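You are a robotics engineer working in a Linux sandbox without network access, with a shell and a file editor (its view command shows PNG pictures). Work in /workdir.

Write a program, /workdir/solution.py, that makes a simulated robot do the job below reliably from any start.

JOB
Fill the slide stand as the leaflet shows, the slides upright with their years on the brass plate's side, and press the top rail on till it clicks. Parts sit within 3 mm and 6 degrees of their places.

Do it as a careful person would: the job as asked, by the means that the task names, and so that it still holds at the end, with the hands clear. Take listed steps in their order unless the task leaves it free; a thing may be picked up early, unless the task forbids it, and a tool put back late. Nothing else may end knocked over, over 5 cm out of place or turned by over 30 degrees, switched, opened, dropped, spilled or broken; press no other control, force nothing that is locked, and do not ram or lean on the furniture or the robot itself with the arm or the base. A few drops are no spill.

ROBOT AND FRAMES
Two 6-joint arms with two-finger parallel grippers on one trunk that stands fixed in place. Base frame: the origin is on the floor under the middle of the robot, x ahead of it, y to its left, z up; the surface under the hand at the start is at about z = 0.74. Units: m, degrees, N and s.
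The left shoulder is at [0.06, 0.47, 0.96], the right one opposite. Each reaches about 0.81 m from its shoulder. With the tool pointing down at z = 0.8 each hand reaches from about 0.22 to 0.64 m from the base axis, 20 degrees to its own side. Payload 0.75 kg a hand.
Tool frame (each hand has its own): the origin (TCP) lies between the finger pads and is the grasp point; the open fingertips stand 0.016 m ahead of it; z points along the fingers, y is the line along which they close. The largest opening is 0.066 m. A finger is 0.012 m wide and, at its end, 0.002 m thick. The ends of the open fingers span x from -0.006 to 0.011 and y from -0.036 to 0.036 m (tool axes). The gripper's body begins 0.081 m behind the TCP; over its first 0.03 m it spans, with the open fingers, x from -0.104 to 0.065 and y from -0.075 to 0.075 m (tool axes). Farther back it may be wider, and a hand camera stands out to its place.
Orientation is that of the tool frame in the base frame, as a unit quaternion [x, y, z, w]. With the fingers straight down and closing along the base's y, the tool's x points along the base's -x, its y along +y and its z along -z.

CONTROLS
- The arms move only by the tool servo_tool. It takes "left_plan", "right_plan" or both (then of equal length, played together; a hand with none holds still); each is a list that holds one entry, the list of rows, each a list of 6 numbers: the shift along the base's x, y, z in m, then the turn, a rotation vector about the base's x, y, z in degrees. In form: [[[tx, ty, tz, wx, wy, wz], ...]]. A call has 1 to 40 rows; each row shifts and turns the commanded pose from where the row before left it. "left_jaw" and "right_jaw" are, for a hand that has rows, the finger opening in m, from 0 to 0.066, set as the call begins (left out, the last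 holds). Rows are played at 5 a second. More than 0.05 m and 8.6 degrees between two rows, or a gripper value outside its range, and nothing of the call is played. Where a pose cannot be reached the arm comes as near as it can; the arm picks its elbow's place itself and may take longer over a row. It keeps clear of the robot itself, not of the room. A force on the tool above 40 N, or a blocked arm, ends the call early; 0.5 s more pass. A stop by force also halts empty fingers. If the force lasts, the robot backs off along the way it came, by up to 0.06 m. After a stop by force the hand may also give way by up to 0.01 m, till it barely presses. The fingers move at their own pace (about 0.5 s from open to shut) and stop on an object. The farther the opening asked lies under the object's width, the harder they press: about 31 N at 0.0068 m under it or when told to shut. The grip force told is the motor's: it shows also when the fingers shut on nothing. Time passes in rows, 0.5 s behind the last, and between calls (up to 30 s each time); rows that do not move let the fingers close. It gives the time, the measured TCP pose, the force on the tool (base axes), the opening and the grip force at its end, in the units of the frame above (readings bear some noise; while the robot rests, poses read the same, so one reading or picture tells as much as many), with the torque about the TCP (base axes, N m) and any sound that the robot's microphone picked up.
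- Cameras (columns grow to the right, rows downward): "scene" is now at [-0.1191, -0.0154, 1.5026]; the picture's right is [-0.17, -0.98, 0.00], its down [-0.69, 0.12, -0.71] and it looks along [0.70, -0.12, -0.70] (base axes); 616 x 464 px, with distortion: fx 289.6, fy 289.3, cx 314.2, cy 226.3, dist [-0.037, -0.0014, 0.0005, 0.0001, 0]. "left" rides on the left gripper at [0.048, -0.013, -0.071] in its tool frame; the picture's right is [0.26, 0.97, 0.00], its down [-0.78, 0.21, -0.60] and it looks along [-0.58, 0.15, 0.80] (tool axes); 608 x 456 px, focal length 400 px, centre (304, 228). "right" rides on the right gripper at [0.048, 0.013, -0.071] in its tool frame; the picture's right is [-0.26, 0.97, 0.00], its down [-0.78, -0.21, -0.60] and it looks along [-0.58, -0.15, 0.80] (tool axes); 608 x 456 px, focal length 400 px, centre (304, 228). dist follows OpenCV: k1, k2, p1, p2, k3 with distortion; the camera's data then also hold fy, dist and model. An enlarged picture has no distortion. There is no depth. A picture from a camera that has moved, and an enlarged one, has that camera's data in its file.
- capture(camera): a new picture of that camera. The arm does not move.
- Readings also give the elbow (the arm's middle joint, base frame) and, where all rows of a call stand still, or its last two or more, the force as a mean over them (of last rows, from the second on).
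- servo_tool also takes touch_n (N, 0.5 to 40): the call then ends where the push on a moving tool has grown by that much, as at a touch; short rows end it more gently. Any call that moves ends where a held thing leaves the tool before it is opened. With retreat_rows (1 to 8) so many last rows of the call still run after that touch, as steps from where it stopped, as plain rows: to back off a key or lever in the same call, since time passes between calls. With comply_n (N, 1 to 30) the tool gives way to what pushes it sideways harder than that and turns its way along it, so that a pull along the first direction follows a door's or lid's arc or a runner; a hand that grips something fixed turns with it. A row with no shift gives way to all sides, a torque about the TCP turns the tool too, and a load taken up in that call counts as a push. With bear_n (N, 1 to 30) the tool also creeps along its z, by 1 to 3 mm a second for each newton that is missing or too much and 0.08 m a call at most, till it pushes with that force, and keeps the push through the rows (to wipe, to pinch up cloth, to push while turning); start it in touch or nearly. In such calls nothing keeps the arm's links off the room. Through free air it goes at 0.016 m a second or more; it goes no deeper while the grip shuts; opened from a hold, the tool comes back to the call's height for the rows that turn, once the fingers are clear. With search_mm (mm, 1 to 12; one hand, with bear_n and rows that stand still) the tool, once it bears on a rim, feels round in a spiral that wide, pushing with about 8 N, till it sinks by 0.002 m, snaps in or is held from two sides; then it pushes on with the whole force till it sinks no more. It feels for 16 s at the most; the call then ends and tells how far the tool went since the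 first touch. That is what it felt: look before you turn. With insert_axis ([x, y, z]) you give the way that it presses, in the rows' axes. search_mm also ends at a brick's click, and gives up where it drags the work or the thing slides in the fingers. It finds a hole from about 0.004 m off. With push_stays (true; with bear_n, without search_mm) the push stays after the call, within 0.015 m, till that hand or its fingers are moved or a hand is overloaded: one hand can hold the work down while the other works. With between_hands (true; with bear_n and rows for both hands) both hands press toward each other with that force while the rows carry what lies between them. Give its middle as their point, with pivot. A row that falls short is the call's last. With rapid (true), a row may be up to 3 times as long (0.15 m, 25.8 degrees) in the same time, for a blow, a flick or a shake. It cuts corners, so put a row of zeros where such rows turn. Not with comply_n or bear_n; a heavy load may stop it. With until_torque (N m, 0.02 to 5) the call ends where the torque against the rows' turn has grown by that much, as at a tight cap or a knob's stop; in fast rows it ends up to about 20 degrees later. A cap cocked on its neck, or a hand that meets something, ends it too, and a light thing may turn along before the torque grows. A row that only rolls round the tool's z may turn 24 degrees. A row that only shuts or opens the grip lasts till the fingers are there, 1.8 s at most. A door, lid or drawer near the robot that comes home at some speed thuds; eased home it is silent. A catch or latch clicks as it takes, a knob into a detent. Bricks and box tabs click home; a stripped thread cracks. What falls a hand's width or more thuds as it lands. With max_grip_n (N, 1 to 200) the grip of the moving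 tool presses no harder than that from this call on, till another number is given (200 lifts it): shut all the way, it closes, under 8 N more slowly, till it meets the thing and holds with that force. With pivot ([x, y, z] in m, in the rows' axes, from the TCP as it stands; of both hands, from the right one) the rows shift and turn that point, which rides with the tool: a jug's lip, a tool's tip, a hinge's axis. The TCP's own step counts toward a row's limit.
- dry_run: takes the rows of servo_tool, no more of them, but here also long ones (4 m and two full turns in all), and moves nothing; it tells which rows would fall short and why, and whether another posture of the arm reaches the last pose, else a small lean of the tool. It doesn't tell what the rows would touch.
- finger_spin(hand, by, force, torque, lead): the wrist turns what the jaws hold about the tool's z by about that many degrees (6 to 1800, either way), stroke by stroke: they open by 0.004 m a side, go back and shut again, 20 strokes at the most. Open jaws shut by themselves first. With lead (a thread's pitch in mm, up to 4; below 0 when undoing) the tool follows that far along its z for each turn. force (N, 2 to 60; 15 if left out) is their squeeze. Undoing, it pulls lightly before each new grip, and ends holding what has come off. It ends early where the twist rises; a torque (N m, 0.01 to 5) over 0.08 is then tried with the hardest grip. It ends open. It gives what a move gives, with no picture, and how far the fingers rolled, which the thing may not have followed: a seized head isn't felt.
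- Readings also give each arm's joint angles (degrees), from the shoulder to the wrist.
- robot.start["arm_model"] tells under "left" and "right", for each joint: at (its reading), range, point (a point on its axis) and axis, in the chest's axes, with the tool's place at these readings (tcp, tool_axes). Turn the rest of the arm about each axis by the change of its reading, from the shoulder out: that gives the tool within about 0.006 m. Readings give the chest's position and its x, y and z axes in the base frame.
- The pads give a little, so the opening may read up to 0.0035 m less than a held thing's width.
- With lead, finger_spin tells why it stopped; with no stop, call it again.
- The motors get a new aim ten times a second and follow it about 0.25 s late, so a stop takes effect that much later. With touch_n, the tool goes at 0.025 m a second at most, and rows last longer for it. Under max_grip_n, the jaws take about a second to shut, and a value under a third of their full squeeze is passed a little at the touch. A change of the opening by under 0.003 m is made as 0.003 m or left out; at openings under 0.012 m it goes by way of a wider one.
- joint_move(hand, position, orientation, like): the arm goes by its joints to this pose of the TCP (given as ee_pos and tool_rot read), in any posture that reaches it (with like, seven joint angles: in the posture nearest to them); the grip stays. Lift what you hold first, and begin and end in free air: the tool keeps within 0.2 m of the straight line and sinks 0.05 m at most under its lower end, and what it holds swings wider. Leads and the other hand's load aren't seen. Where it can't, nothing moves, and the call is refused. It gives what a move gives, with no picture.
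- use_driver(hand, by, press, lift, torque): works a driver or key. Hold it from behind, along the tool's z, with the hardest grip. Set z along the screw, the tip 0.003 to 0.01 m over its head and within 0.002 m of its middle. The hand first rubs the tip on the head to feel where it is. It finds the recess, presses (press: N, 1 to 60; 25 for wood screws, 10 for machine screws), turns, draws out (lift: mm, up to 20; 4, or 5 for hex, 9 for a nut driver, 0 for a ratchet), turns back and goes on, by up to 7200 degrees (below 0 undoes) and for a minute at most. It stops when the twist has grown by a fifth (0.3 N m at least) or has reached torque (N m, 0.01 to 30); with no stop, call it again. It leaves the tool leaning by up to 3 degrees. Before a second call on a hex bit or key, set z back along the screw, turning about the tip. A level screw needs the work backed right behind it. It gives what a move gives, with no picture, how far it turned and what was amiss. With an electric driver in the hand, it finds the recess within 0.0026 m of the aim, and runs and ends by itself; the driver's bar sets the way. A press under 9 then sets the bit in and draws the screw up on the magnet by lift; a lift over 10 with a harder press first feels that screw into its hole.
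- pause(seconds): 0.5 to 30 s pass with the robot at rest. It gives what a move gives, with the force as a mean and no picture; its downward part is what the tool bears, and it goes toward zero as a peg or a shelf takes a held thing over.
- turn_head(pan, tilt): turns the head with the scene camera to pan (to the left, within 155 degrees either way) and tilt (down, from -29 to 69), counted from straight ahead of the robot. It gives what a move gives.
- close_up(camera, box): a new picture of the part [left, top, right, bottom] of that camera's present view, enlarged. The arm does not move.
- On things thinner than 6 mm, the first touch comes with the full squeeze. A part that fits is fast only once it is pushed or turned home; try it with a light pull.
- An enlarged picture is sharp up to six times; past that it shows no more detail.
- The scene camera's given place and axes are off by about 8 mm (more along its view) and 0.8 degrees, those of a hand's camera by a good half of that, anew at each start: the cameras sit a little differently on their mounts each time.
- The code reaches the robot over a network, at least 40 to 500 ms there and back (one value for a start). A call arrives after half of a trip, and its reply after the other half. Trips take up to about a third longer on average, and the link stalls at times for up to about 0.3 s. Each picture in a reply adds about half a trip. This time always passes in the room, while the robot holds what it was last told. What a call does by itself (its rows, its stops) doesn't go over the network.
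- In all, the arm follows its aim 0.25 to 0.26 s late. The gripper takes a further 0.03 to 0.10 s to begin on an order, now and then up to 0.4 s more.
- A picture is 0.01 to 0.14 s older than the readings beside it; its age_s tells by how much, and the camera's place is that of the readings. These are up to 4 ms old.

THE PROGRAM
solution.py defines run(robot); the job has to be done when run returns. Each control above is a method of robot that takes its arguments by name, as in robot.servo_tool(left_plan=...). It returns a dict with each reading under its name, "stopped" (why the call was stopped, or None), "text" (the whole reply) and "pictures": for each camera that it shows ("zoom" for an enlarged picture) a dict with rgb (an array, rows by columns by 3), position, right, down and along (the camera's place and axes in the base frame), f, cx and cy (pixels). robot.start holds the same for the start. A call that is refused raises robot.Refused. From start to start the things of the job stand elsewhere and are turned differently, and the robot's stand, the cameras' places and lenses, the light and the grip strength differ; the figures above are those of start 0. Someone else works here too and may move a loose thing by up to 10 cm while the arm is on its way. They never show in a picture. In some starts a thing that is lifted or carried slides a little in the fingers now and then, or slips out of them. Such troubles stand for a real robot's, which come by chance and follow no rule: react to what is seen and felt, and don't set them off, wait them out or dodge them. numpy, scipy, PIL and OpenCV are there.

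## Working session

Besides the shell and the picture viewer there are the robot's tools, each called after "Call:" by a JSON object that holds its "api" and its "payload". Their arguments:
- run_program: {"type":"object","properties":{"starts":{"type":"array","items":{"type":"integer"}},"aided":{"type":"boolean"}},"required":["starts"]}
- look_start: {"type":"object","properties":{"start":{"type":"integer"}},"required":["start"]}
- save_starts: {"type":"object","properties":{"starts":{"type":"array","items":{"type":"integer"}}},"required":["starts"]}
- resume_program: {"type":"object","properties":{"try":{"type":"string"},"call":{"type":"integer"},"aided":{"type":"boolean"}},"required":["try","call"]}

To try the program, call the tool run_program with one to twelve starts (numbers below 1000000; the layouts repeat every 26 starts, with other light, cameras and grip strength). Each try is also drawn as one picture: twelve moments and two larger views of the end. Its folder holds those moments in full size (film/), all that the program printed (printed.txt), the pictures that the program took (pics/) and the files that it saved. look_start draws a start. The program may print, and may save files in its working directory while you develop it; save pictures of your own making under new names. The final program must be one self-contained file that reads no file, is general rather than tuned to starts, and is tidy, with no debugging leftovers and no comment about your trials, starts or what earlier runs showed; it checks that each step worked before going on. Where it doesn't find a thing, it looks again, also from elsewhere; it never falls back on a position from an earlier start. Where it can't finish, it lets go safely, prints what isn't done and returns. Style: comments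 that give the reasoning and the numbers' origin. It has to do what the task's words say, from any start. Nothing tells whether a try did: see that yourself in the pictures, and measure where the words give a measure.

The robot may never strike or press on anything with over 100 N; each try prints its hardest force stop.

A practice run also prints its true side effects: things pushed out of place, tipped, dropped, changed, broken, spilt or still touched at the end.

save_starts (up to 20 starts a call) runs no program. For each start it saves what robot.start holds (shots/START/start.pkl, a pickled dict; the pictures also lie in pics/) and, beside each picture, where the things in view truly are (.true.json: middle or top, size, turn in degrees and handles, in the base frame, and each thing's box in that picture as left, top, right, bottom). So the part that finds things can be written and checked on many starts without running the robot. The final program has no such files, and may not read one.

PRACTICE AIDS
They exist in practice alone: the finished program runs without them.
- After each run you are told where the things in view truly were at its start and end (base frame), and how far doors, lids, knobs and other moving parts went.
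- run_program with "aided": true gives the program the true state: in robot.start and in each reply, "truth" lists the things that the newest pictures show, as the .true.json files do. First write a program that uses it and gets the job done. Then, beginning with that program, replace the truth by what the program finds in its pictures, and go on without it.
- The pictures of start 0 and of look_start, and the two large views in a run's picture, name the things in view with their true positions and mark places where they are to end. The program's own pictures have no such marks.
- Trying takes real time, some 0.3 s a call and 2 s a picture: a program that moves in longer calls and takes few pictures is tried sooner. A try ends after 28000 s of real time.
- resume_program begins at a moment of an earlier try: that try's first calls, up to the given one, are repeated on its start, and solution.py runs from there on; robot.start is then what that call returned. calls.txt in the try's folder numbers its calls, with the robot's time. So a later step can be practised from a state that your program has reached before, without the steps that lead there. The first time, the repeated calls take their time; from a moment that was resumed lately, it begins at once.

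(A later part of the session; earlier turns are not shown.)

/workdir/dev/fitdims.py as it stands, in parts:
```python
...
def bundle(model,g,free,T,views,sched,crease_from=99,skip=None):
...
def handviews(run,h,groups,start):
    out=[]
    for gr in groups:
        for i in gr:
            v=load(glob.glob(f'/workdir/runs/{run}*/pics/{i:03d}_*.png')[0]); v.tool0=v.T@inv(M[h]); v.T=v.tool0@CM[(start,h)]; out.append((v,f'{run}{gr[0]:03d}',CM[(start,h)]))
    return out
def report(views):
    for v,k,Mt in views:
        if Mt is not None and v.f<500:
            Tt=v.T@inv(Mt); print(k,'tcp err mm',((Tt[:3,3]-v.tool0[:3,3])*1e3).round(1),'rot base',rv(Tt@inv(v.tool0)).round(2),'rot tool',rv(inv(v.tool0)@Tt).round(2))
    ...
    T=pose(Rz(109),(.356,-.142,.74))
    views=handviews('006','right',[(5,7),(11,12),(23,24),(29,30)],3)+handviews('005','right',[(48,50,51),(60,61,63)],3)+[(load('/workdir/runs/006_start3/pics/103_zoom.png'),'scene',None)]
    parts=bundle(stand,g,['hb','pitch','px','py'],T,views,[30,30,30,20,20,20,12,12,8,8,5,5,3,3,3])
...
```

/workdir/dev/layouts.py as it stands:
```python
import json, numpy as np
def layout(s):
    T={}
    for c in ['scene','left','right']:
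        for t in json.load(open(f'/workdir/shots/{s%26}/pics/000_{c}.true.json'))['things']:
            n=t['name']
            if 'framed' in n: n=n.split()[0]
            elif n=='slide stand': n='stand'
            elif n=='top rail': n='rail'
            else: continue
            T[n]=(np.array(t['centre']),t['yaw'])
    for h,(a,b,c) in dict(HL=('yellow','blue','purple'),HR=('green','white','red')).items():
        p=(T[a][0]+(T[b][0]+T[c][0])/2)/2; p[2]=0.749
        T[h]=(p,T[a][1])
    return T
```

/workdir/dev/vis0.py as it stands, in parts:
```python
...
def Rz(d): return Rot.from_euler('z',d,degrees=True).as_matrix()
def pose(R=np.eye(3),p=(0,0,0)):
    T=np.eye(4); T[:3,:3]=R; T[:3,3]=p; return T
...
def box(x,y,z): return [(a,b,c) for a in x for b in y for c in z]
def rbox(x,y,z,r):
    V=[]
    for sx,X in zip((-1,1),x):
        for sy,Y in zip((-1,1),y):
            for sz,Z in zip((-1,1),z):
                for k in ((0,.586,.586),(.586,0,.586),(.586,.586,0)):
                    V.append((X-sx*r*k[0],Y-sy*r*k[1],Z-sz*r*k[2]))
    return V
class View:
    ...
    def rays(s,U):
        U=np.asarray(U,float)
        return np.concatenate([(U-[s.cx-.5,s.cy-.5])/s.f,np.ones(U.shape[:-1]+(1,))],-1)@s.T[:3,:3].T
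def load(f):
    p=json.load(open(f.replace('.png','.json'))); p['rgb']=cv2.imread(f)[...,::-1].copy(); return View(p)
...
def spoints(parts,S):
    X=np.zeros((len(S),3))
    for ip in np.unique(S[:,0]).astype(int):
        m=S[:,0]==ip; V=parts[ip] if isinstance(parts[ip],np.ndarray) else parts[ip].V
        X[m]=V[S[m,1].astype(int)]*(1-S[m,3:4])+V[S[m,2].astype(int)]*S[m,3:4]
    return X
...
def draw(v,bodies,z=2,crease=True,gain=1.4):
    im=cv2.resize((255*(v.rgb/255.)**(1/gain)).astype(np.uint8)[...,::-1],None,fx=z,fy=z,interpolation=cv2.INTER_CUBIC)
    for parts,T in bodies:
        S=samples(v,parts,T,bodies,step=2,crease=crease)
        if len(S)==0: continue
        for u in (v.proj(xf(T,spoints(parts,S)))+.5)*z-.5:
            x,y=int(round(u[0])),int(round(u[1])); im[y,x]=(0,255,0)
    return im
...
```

View /workdir/pics/s.png

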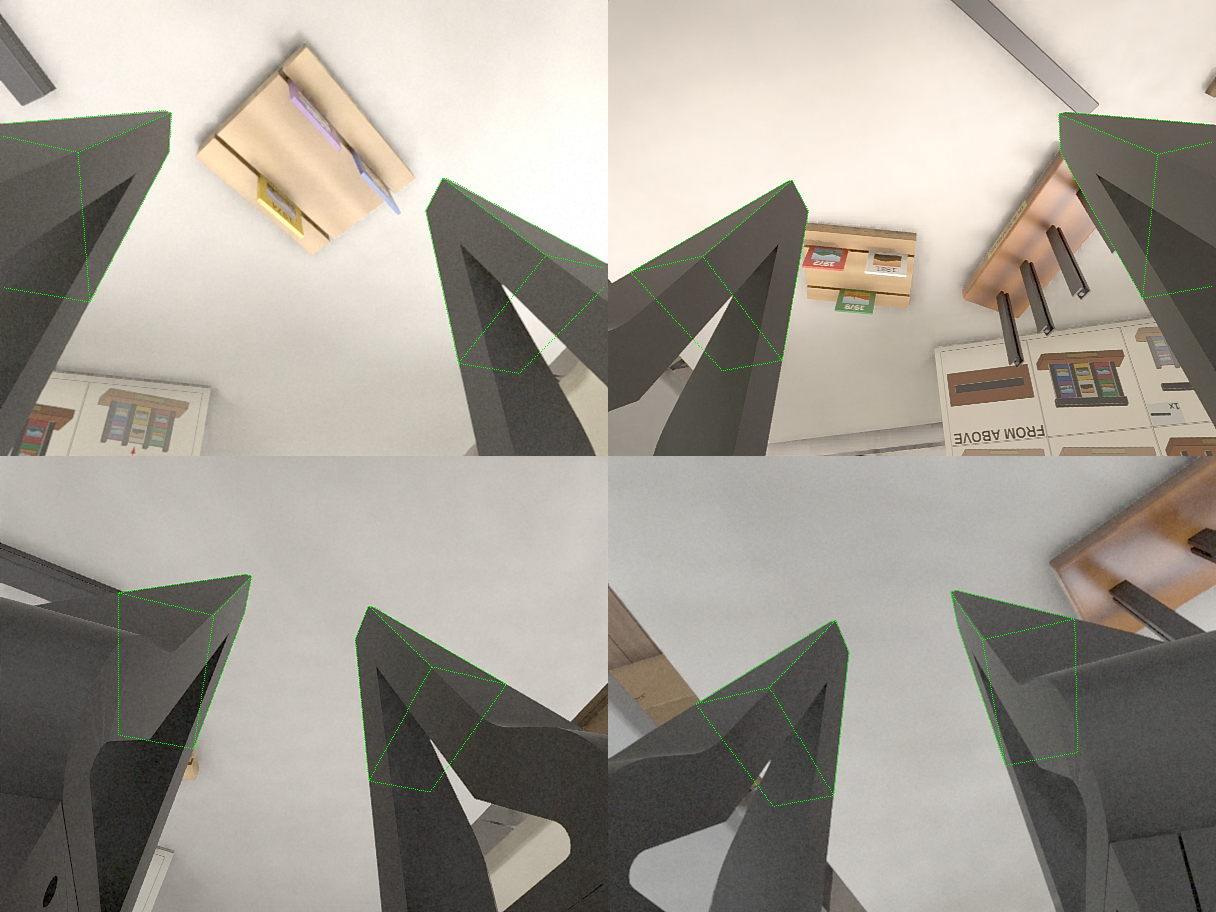

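```bash
cd /workdir/dev; ls ../runs/005_start3/pics | grep png | tr '\n' ' '; sed -i 's/(60,61,63)/(60,61,62)/' fitdims.py; time python3 fitdims.py
```

```text
000_left.png 000_right.png 000_scene.png 048_right.png 049_zoom.png 050_zoom.png 051_zoom.png 054_right.png 060_right.png 061_zoom.png 062_zoom.png 065_scene.png 066_zoom.png 068_zoom.png 072_zoom.png 30 {'hb': 22.0, 'pitch': 58.5, 'px': 14.0, 'py': 13.0} 13.51 1984
20 {'hb': 22.0, 'pitch': 58.5, 'px': 14.0, 'py': 13.0} 1.04 2632
8 {'hb': 20.82, 'pitch': 59.44, 'px': 13.66, 'py': 11.91} 0.82 2567
3 {'hb': 20.48, 'pitch': 59.61, 'px': 13.79, 'py': 11.9} 0.4 5659
3 {'hb': 20.56, 'pitch': 59.55, 'px': 13.8, 'py': 11.97} 0.28 5715
3 {'hb': 20.59, 'pitch': 59.49, 'px': 13.79, 'py': 12.0} 0.26 5701
3 {'z0': 0.53, 'hb': 20.95, 'r': 2.92, 'H': 132.1, 'pitch': 59.37, 'px': 13.73, 'py': 12.03, 'gw': 4.08, 'mouth': 8.96, 'ch': 5.76, 'wx': 7.18, 'wch': 6.07, 'wt': 3.5} 0.24 5688
3 {'z0': 0.62, 'hb': 20.45, 'r': 1.46, 'H': 132.25, 'pitch': 59.41, 'px': 13.72, 'py': 12.09, 'gw': 4.01, 'mouth': 8.39, 'ch': 5.75, 'wx': 7.77, 'wch': 4.89, 'wt': 3.71} 0.34 13933
3 {'z0': 1.08, 'hb': 19.59, 'r': 0.06, 'H': 132.28, 'pitch': 59.55, 'px': 13.76, 'py': 12.13, 'gw': 4.03, 'mouth': 8.41, 'ch': 5.74, 'wx': 7.77, 'wch': 4.16, 'wt': 3.71} 0.28 14284
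3 {'z0': 1.12, 'hb': 19.57, 'r': 0.04, 'H': 132.27, 'pitch': 59.55, 'px': 13.75, 'py': 12.13, 'gw': 4.03, 'mouth': 8.41, 'ch': 5.74, 'wx': 7.77, 'wch': 4.14, 'wt': 3.7} 0.28 14284
006005 tcp err mm [-7.   4.4  6. ] rot base [ 4.83  2.76 -2.9 ] rot tool [-5.49  1.01  2.87]
006011 tcp err mm [-7.5  4.9  5.7] rot base [ 4.49  2.96 -3.63] rot tool [-5.22  1.32  3.61]
006023 tcp err mm [-2.2  1.8  4.9] rot base [ 4.73  0.9  -3.94] rot tool [ 0.71 -4.8   3.9 ]
006029 tcp err mm [-5.8  4.3  5.6] rot base [ 4.7   2.36 -3.13] rot tool [-0.69 -5.24  3.09]
005048 tcp err mm [-5.1  4.2  5.8] rot base [ 4.37  2.72 -3.59] rot tool [-1.14 -5.14  3.4 ]
005060 tcp err mm [-5.9  4.4  5.5] rot base [ 4.69  2.59 -3.58] rot tool [-5.26  0.85  3.61]
real	0m11.765s
user	0m19.560s
sys	0m0.223s
```

View /workdir/pics/s.png

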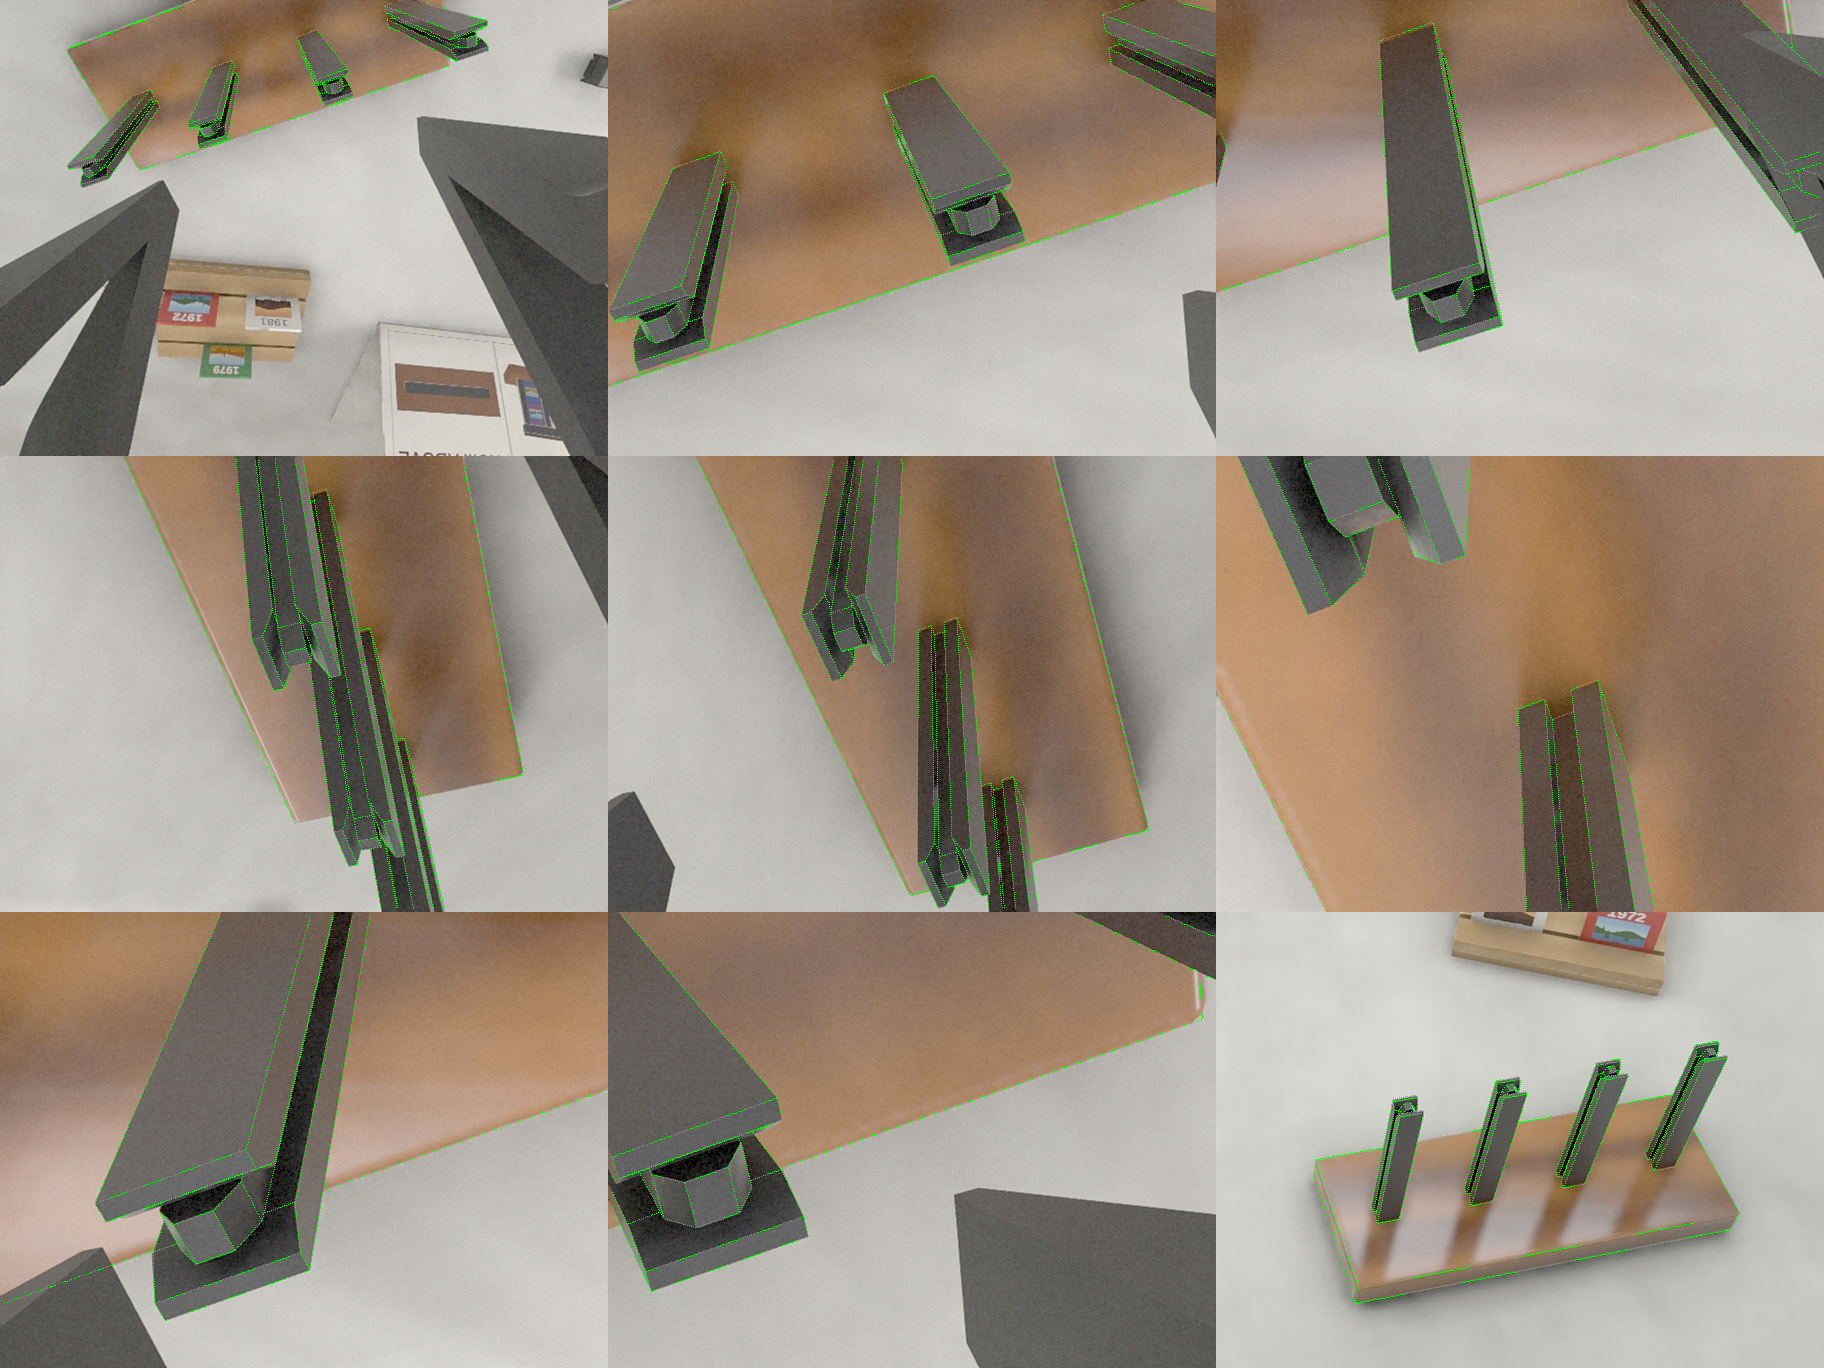

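```bash
cd /workdir/dev; cat > fd2.py <<'EOF'
from fitdims import *
import vis0, fitdims
_s=vis0.samples
def smp(v,parts,T,bodies,step=5,crease=False):
    A=_s(v,parts,T,bodies,step,False)
    if not crease: return A
    B=_s(v,parts,T,bodies,step,True); kb=np.array([parts[int(i)].kind for i in B[:,0]]); ka=np.array([parts[int(i)].kind for i in A[:,0]])
    return np.vstack([B[kb=='post'],A[ka!='post']]) if len(A) and len(B) else A
fitdims.samples=smp
low=lambda parts,S: (spoints(parts,S)[:,2]<0.004)
g=dict(L=240,W=90,z0=1,hb=20.5,r=2.5,H=132,pitch=59.4,px=14,py=12,gw=4.0,mouth=8.4,ch=5.8,wx=7.8,wch=4.2,wt=3.7,wd=0)
T=pose(Rz(109),(.356,-.142,.74))
views=handviews('006','right',[(5,7),(11,12),(23,24),(29,30)],3)+handviews('005','right',[(48,50,51),(60,61,62)],3)+[(load('/workdir/runs/006_start3/pics/103_zoom.png'),'scene',None),(load('/workdir/runs/006_start3/pics/106_zoom.png'),'scene',None)]
parts=bundle(stand,g,['hb'],T,views,[30,30,30,20,20,20,12,12,8,8,5,5,3,3,3],skip=low)
parts=bundle(stand,g,['hb','pitch','px','py','gw','mouth','ch','wx','wch','wt','r','W'],T,views,[3]*8+[2]*4,crease_from=2,skip=low)
fitdims.samples=_s
def rail(g):
    g={k:v*1e-3 for k,v in g.items()}
    return [(rbox((-g['L']/2,g['L']/2),(-g['W']/2,g['W']/2),(g['hs'],g['H']),g['r']),'rail'),(box((-g['L']/2,g['L']/2),(-g['W']/2,g['W']/2),(0,g['hs'])),'rail')]
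g=dict(L=200,W=21,H=19,hs=8,r=1.2); T=pose(Rz(-97),(.374,.203,.74))
views=handviews('006','left',[(56,57),(62,63),(68,69)],3)+[(load('/workdir/runs/006_start3/pics/104_zoom.png'),'scene',None)]
parts=bundle(rail,g,['W','H'],T,views,[40,40,40,30,30,30,20,20,20,12,12,8,8,5,5,3,3,3,3,3]); report(views)
ims=[draw(v,[(parts,T)],1,gain=2.2,crease=False)[:456,:608] for v,k,_ in [views[i] for i in (0,3,5)]]
def holder(g):
    g={k:v*1e-3 for k,v in g.items()}; x=(-g['L']/2,g['L']/2); s=g['s']/2; W=g['W']/2
    P=[(box(x,y,(0.008,g['H'])),'holder') for y in ((-W,-.035-s),(-.035+s,.035-s),(.035+s,W))]+[(box(x,(-W,W),(0,.008)),'holder')]
    for n,(a,b) in dict(yellow=(0,.035),blue=(-.038,-.035),purple=(.038,-.035)).items(): P.append((box((a-.025,a+.025),(b-g['t']/2,b+g['t']/2),(.008,.058)),n))
    return P
g=dict(L=144,W=120,H=18,s=4,t=3); T=pose(Rz(-71),(.523,.305,.74))
views=handviews('006','left',[(74,75),(80,81),(86,87)],3)+[(load('/workdir/runs/006_start3/pics/105_zoom.png'),'scene',None)]
parts=bundle(holder,g,['W','H','L','t'],T,views,[40,40,40,30,30,30,20,20,20,12,12,8,8,5,5,3,3,3,3,3]); report(views)
ims+=[draw(v,[(parts,T)],1,gain=1.2)[:456,:608] for v,k,_ in [views[i] for i in (1,3,5)]]
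cv2.imwrite('/workdir/pics/s.png',np.vstack([np.hstack(ims[i:i+3]) for i in (0,3)]))
EOF
python3 fd2.py
```

```text
30 {'hb': 20.5} 14.31 1972
20 {'hb': 20.5} 0.43 2532
8 {'hb': 20.67} 0.28 2504
3 {'hb': 20.68} 0.37 5621
3 {'hb': 20.81} 0.29 5638
3 {'hb': 20.9} 0.26 5644
3 {'W': 89.82, 'hb': 21.18, 'r': 2.89, 'pitch': 59.31, 'px': 13.73, 'py': 12.02, 'gw': 3.99, 'mouth': 8.46, 'ch': 5.63, 'wx': 7.65, 'wch': 4.33, 'wt': 3.54} 0.25 5639
3 {'W': 89.66, 'hb': 21.58, 'r': 3.39, 'pitch': 59.18, 'px': 13.67, 'py': 12.05, 'gw': 3.99, 'mouth': 8.35, 'ch': 5.49, 'wx': 7.71, 'wch': 4.1, 'wt': 3.68} 0.24 11907
2 {'W': 89.62, 'hb': 21.6, 'r': 3.35, 'pitch': 59.2, 'px': 13.67, 'py': 12.05, 'gw': 3.99, 'mouth': 8.35, 'ch': 5.62, 'wx': 7.71, 'wch': 4.03, 'wt': 3.67} 0.23 11654
2 {'W': 89.57, 'hb': 21.58, 'r': 3.23, 'pitch': 59.22, 'px': 13.67, 'py': 12.06, 'gw': 3.98, 'mouth': 8.36, 'ch': 5.71, 'wx': 7.71, 'wch': 4.02, 'wt': 3.68} 0.21 11650
2 {'W': 89.56, 'hb': 21.58, 'r': 3.21, 'pitch': 59.23, 'px': 13.67, 'py': 12.06, 'gw': 3.98, 'mouth': 8.36, 'ch': 5.75, 'wx': 7.71, 'wch': 4.02, 'wt': 3.68} 0.21 11646
40 {'W': 21.0, 'H': 19.0} 10.63 741
30 {'W': 21.0, 'H': 19.0} 0.47 751
20 {'W': 21.0, 'H': 19.0} 0.4 752
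8 {'W': 20.7, 'H': 18.84} 0.16 749
3 {'W': 20.19, 'H': 19.53} 0.13 1463
3 {'W': 20.1, 'H': 19.63} 0.12 1485
3 {'W': 20.07, 'H': 19.65} 0.12 1503
006056 tcp err mm [-5.2 -1.4  2.6] rot base [-1.93 -1.6   3.42] rot tool [ 1.72 -1.82 -3.42]
006062 tcp err mm [ 1.5 -0.8 -1. ] rot base [-1.43  1.83  3.64] rot tool [ 1.64 -1.67 -3.63]
006068 tcp err mm [3.5 3.5 1.1] rot base [-0.33  3.26  3.77] rot tool [ 1.69 -0.76 -4.64]
40 {'L': 144.0, 'W': 120.0, 'H': 18.0, 't': 3.0} 12.11 1445
30 {'L': 144.0, 'W': 120.0, 'H': 18.0, 't': 3.0} 3.06 1466
20 {'L': 144.0, 'W': 120.0, 'H': 18.0, 't': 3.0} 2.33 1446
8 {'L': 143.31, 'W': 118.53, 'H': 19.44, 't': 3.11} 0.88 1350
3 {'L': 143.54, 'W': 119.08, 'H': 18.24, 't': 3.12} 0.38 2241
3 {'L': 143.7, 'W': 119.53, 'H': 17.63, 't': 3.08} 0.25 2234
3 {'L': 143.74, 'W': 119.7, 'H': 17.5, 't': 3.09} 0.21 2226
006074 tcp err mm [4.7 3.3 8.4] rot base [-3.28  2.92  2.82] rot tool [ 2.17  3.83 -2.8 ]
006080 tcp err mm [-1.5  0.3  0.1] rot base [-2.39 -0.    2.94] rot tool [ 1.14  0.79 -3.53]
006086 tcp err mm [0.7 0.9 0.8] rot base [-1.21 -0.3   3.01] rot tool [ 0.12 -1.28 -2.99]
```

View /workdir/pics/s.png

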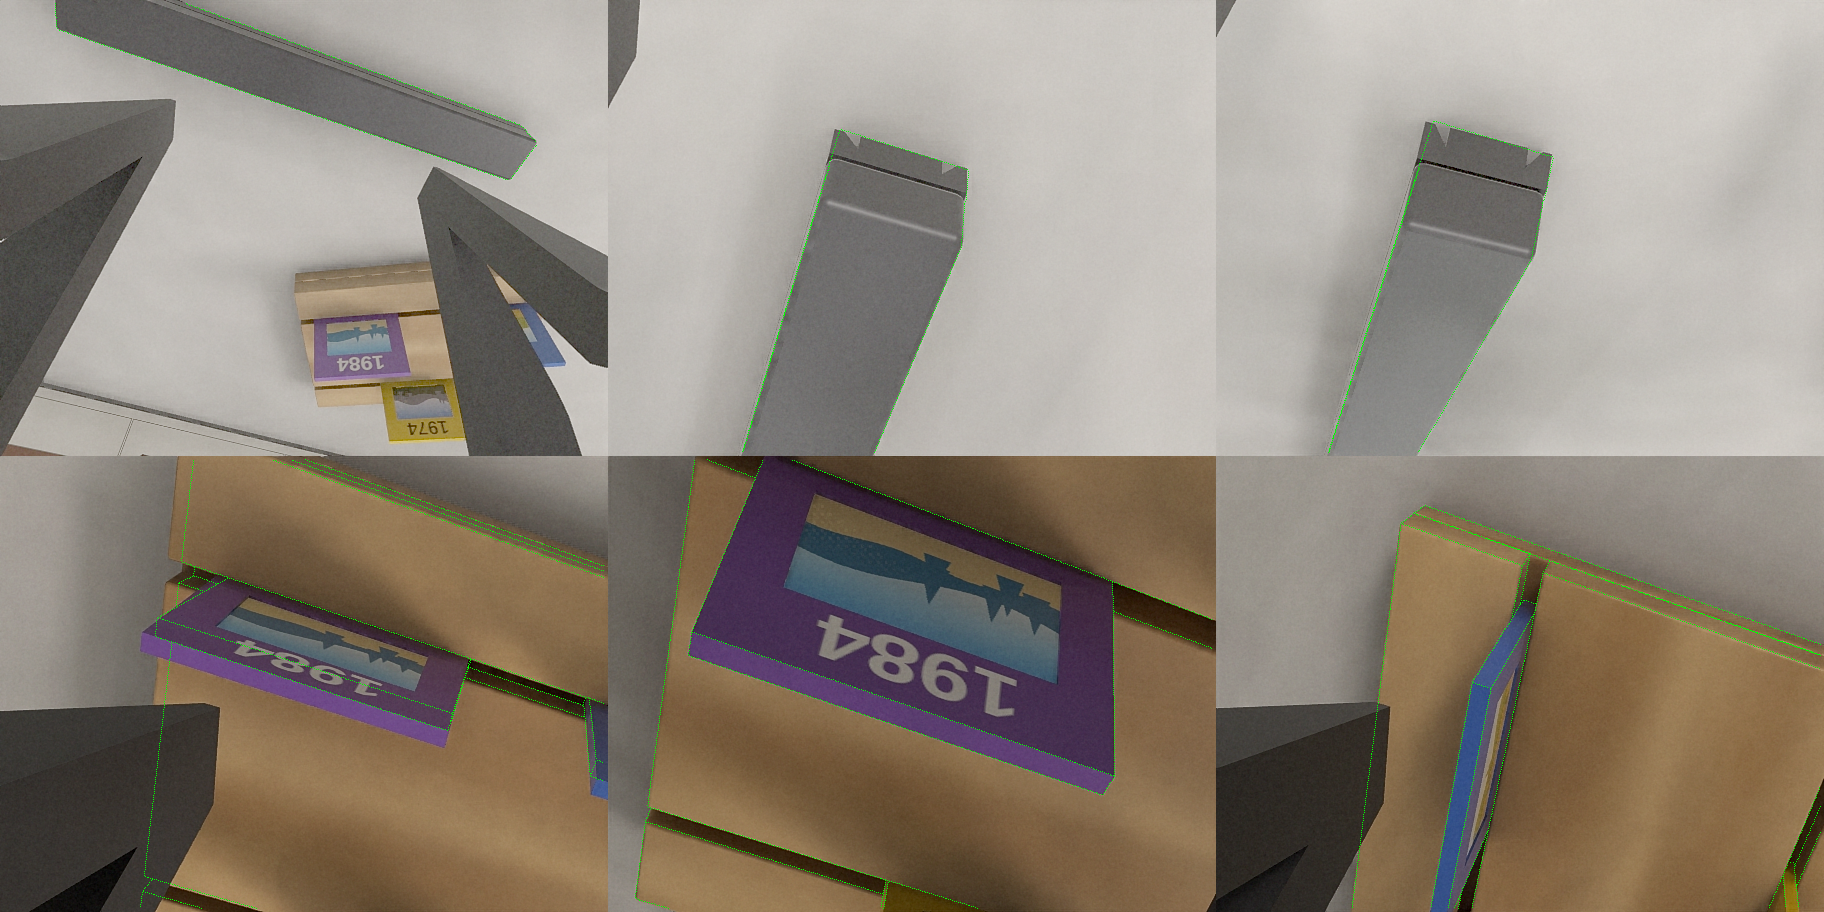

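```bash
mkdir -p /workdir/src; cd /workdir/src; cat > a_geom.py <<'EOF'
import itertools

import cv2
import numpy as np
from scipy.spatial import ConvexHull
from scipy.spatial.transform import Rotation

# --------------------------------------------------------------------------------------
# Poses (4 x 4 matrices, metres)
# --------------------------------------------------------------------------------------
inv = np.linalg.inv
norm = np.linalg.norm
UP = np.array([0.0, 0.0, 1.0])
DOWN = np.diag([-1.0, 1.0, -1.0])       # tool axes with the fingers straight down


def pose(R=np.eye(3), p=(0, 0, 0)):
    T = np.eye(4)
    T[:3, :3], T[:3, 3] = R, p
    return T


def shift(x=0.0, y=0.0, z=0.0):
    return pose(p=(x, y, z))


def turn(axis, degrees):
    c, s = np.cos(np.radians(degrees)), np.sin(np.radians(degrees))
    i, j = {"x": (1, 2), "y": (2, 0), "z": (0, 1)}[axis]
    T = np.eye(4)
    T[i, i], T[i, j], T[j, i], T[j, j] = c, -s, s, c
    return T


def carry(T, points):
    return np.asarray(points) @ T[:3, :3].T + T[:3, 3]


def gap(A, B):
    """The shift (m) and turn (rad), in base axes, that take pose B to pose A."""
    return np.r_[A[:3, 3] - B[:3, 3], Rotation.from_matrix(A[:3, :3] @ B[:3, :3].T).as_rotvec()]


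def nudge(T, d):
    """Pose T shifted by d[:3] and turned about its own origin by d[3:], in base axes."""
    return pose(Rotation.from_rotvec(d[3:]).as_matrix() @ T[:3, :3], T[:3, 3] + d[:3])


def yaw_of(T):
    return np.degrees(np.arctan2(T[1, 0], T[0, 0]))


def lean_of(T):
    return np.degrees(np.arccos(np.clip(T[2, 2], -1, 1)))


def wrap(degrees):
    return (degrees + 180) % 360 - 180


def on_table(x, y, yaw):
    return shift(x, y, TABLE) @ turn("z", yaw)


def spread(mm, degrees):
    """Six standard deviations (m, rad) from one or three each in mm and in degrees."""
    return np.r_[np.ones(3) * mm / 1000, np.ones(3) * np.radians(degrees)]


# --------------------------------------------------------------------------------------
# The things, as unions of convex parts. Sizes were measured in enlarged pictures.
# --------------------------------------------------------------------------------------
TABLE = 0.74
BASE_TOP = 0.0217       # stand: top of the wooden base; origin under its middle, x along the
POST_TOP = 0.132        # row of posts, the brass plate on the -y side
PITCH = 0.0592          # from post to post
SIDE = 0.05             # slide: a square 3 mm thick; origin in its middle, the year on -y
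RAIL_TOP = 0.019        # rail: 200 x 21 mm, origin under its middle, open side down
RAIL_SKIRT = 0.008      # so far the rail comes down over the posts


class Part:
    """A convex solid with its faces (planes) and edges (two corners, two faces)."""

    def __init__(self, corners, stuff):
        self.corners, self.stuff = np.array(corners, float), stuff
        hull = ConvexHull(self.corners)
        planes, face = [], []
        for eq in hull.equations:
            same = [i for i, q in enumerate(planes) if np.abs(eq - q).max() < 1e-6]
            face.append(same[0] if same else len(planes))
            if not same:
                planes.append(eq)
        self.planes = np.array(planes)
        self.edges = np.array([[*np.delete(tri, k), face[i], face[near[k]]]
                               for i, (tri, near) in enumerate(zip(hull.simplices, hull.neighbors))
                               for k in range(3) if near[k] > i and face[near[k]] != face[i]])

    def hit(self, origin, rays):
        """How many ray lengths it is to the part, per ray (inf for a miss)."""
        slope = rays @ self.planes[:, :3].T
        slope[np.abs(slope) < 1e-12] = 1e-12
        t = -(self.planes[:, :3] @ origin + self.planes[:, 3]) / slope
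        enter = np.where(slope < 0, t, -np.inf).max(1)
        leave = np.where(slope > 0, t, np.inf).min(1)
        return np.where((enter < leave) & (leave > 0), enter, np.inf)


def block(x, y, z, stuff, radius=0.0):
    """A box of half sizes x and y between the heights z; bevels stand in for rounded edges."""
    cuts = radius * 0.586 * (1 - np.eye(3)) if radius else [(0, 0, 0)]
    y = y if isinstance(y, tuple) else (-y, y)
    return Part([(sx * (x - c[0]), Y - sy * c[1], Z - sz * c[2]) for sx in (-1, 1)
                 for sy, Y in zip((-1, 1), y) for sz, Z in zip((-1, 1), z) for c in cuts], stuff)


def stand_parts():
    parts = [block(0.12, 0.0448, (0.001, BASE_TOP), "wood", 0.0032)]
    for x in PITCH * np.array([-1.5, -0.5, 0.5, 1.5]):
        # An H in section: two cheeks 4 mm apart that flare to 8.4 mm, and a tapered web.
        cheek = [(0.002, BASE_TOP), (0.006, BASE_TOP), (0.006, POST_TOP), (0.0042, POST_TOP),
                 (0.002, POST_TOP - 0.0057)]
        web = [(0.0039, BASE_TOP), (0.0039, POST_TOP - 0.004), (0.0018, POST_TOP)]
        for s in (-1, 1):
            parts.append(Part([(x + a, s * y, z) for a in (-0.0069, 0.0069) for y, z in cheek], "black"))
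        parts.append(Part([(x + s * w, y, z) for s in (-1, 1) for y in (-0.002, 0.002) for w, z in web], "black"))
    return parts


def finger_parts(opening):
    """The two fingers in the tool frame: wedges from the tip to 64 mm behind the TCP."""
    tip = np.array([(x, y, 0.0168) for x in (-0.0018, 0.0082) for y in (0.0, 0.0017)])
    mid = np.array([(x, y, -0.02) for x in (-0.0148, 0.01555) for y in (0.0035, 0.0179)])
    wedge = np.vstack([tip, tip + 2.2 * (mid - tip)]) + [0, opening / 2, 0]
    return [Part(wedge * [1, s, 1], "finger") for s in (-1, 1)]


STAND = stand_parts()
RAIL = [block(0.1, 0.0103, (RAIL_SKIRT, RAIL_TOP), "black", 0.0012), block(0.1, 0.0103, (0, RAIL_SKIRT), "black")]
HOLDER = [block(0.072, y, (0.008, 0.018), "wood") for y in ((-0.06, -0.037), (-0.033, 0.033), (0.037, 0.06))]
HOLDER.append(block(0.072, 0.06, (0, 0.008), "wood"))
SEATS = [shift(x, y, 0.008 + SIDE / 2) for x, y in ((-0.038, -0.035), (0.038, -0.035), (0, 0.035))]
COLOURS = ("red", "yellow", "blue", "green", "white", "purple")
SLIDE = {c: [block(SIDE / 2, 0.0015, (-SIDE / 2, SIDE / 2), c)] for c in COLOURS}
EOF
cat > /workdir/dev/colours.py <<'EOF'
from vis0 import *
import sys; sys.path.insert(0,'/workdir/src')
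from layouts import layout
for f,T in [('006_start3/pics/105_zoom.png',3),('006_start3/pics/080_left.png',3),('004_start8/pics/006_zoom.png',8),('004_start8/pics/005_zoom.png',8),('004_start0/pics/005_zoom.png',0)]:
    im=cv2.imread('/workdir/runs/'+f)[...,::-1].astype(float); im=cv2.GaussianBlur(im,(0,0),1.5)
    w=np.median(im.reshape(-1,3),0); px=(im/w).reshape(-1,3)
    L=np.log(px+.04); ab=np.c_[L[:,0]-L[:,1],L[:,2]-L[:,1],L.mean(1)].astype(np.float32)
    ab=ab[np.linalg.norm(ab[:,:2],axis=1)>.15]
    _,lab,c=cv2.kmeans(ab*np.float32([1,1,.3]),9,None,(3,30,.001),3,cv2.KMEANS_PP_CENTERS)
    print(f,w); print([((c[i]/[1,1,.3]).round(2).tolist(),int((lab==i).sum())) for i in np.argsort(-np.bincount(lab.ravel()))])
EOF
cd /workdir/dev; python3 colours.py; python3 -c "
from vis0 import *
v=load('/workdir/runs/006_start3/pics/102_scene.png')
for u in [(100,235),(350,262),(520,283)]:
    d=v.rays(u); print([(v.T[:3,3]+d*(z-v.T[2,3])/d[2]).round(3) for z in (.74,.86,.9)])
col=v.rgb.mean(2)
for x in (200,350,480):
    y=np.argmin(np.diff(col[200:330,x]))+200; d=v.rays((x,y)); print(x,y,[(v.T[:3,3]+d*(z-v.T[2,3])/d[2]).round(3) for z in (.74,.86,.9)])
"
```

```text
006_start3/pics/105_zoom.png [182.2852 181.6546 171.9723]
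[([0.21, -0.33, -0.36], 13843), ([0.25, -0.31, -0.91], 7643), ([0.11, -0.17, -0.56], 5116), ([-0.11, 0.19, -0.65], 3278), ([0.3, 0.48, -0.82], 1717), ([-0.23, 0.46, -0.88], 1428), ([0.16, -0.76, -0.87], 1419), ([0.34, 0.02, -0.88], 1344), ([0.23, -1.34, -0.96], 1294)]
006_start3/pics/080_left.png [102.164   88.2837  71.26  ]
[([-0.1, 0.15, 0.47], 62053), ([0.12, -0.19, 0.08], 30499), ([-0.1, 0.16, 0.06], 25235), ([0.14, -0.23, -0.41], 11818), ([-0.07, 0.14, -0.77], 10738), ([-0.31, 0.52, -0.31], 9095), ([0.3, 0.77, -0.4], 7878), ([0.14, -0.75, -0.78], 3882), ([0.16, -1.48, -0.66], 3188)]
004_start8/pics/006_zoom.png [132.3316 144.3123 140.8628]
[([0.24, -0.36, -0.54], 27299), ([0.38, -0.41, -0.92], 2960), ([0.17, -0.17, -0.49], 2750), ([0.97, -0.16, -1.11], 2322), ([-0.47, -0.55, -1.17], 2188), ([-0.21, 0.16, -0.54], 1493), ([0.37, -0.05, -1.2], 1275), ([-0.26, -0.2, -0.63], 1193), ([0.44, -1.2, -1.26], 707)]
004_start8/pics/005_zoom.png [134.7358 145.9125 142.0956]
[([0.21, -0.33, -0.29], 18202), ([0.39, -0.34, -0.93], 9287), ([0.21, -0.36, -0.71], 9090), ([0.16, -0.15, -0.59], 6312), ([-0.15, 0.22, -0.42], 3095), ([0.35, 0.56, -0.74], 2337), ([-0.35, 0.51, -0.88], 2042), ([0.15, -0.92, -0.83], 1666), ([0.22, -1.56, -0.85], 1600)]
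004_start0/pics/005_zoom.png [165.2086 154.799  143.6577]
[([0.15, -0.24, -0.16], 39795), ([0.17, -0.27, -0.86], 12875), ([0.28, 0.36, -0.76], 2667), ([-0.15, 0.26, -0.48], 1821), ([0.27, -0.49, -1.52], 1578), ([-0.01, 0.27, -0.97], 1352), ([0.21, -0.98, -1.11], 1286), ([0.24, -1.33, -1.0], 1180), ([0.13, -0.68, -0.48], 1025)]
[array([0.414, 0.843, 0.74 ]), array([0.329, 0.711, 0.86 ]), array([0.301, 0.667, 0.9  ])]
[array([ 0.418, -0.034,  0.74 ]), array([ 0.332, -0.026,  0.86 ]), array([ 0.304, -0.024,  0.9  ])]
[array([ 0.41 , -0.552,  0.74 ]), array([ 0.326, -0.463,  0.86 ]), array([ 0.298, -0.433,  0.9  ])]
200 303 [array([0.215, 0.39 , 0.74 ]), array([0.162, 0.33 , 0.86 ]), array([0.144, 0.31 , 0.9  ])]
350 321 [array([ 0.22 , -0.043,  0.74 ]), array([ 0.166, -0.035,  0.86 ]), array([ 0.148, -0.032,  0.9  ])]
480 237 [array([ 0.585, -0.478,  0.74 ]), array([ 0.473, -0.4  ,  0.86 ]), array([ 0.436, -0.375,  0.9  ])]
```

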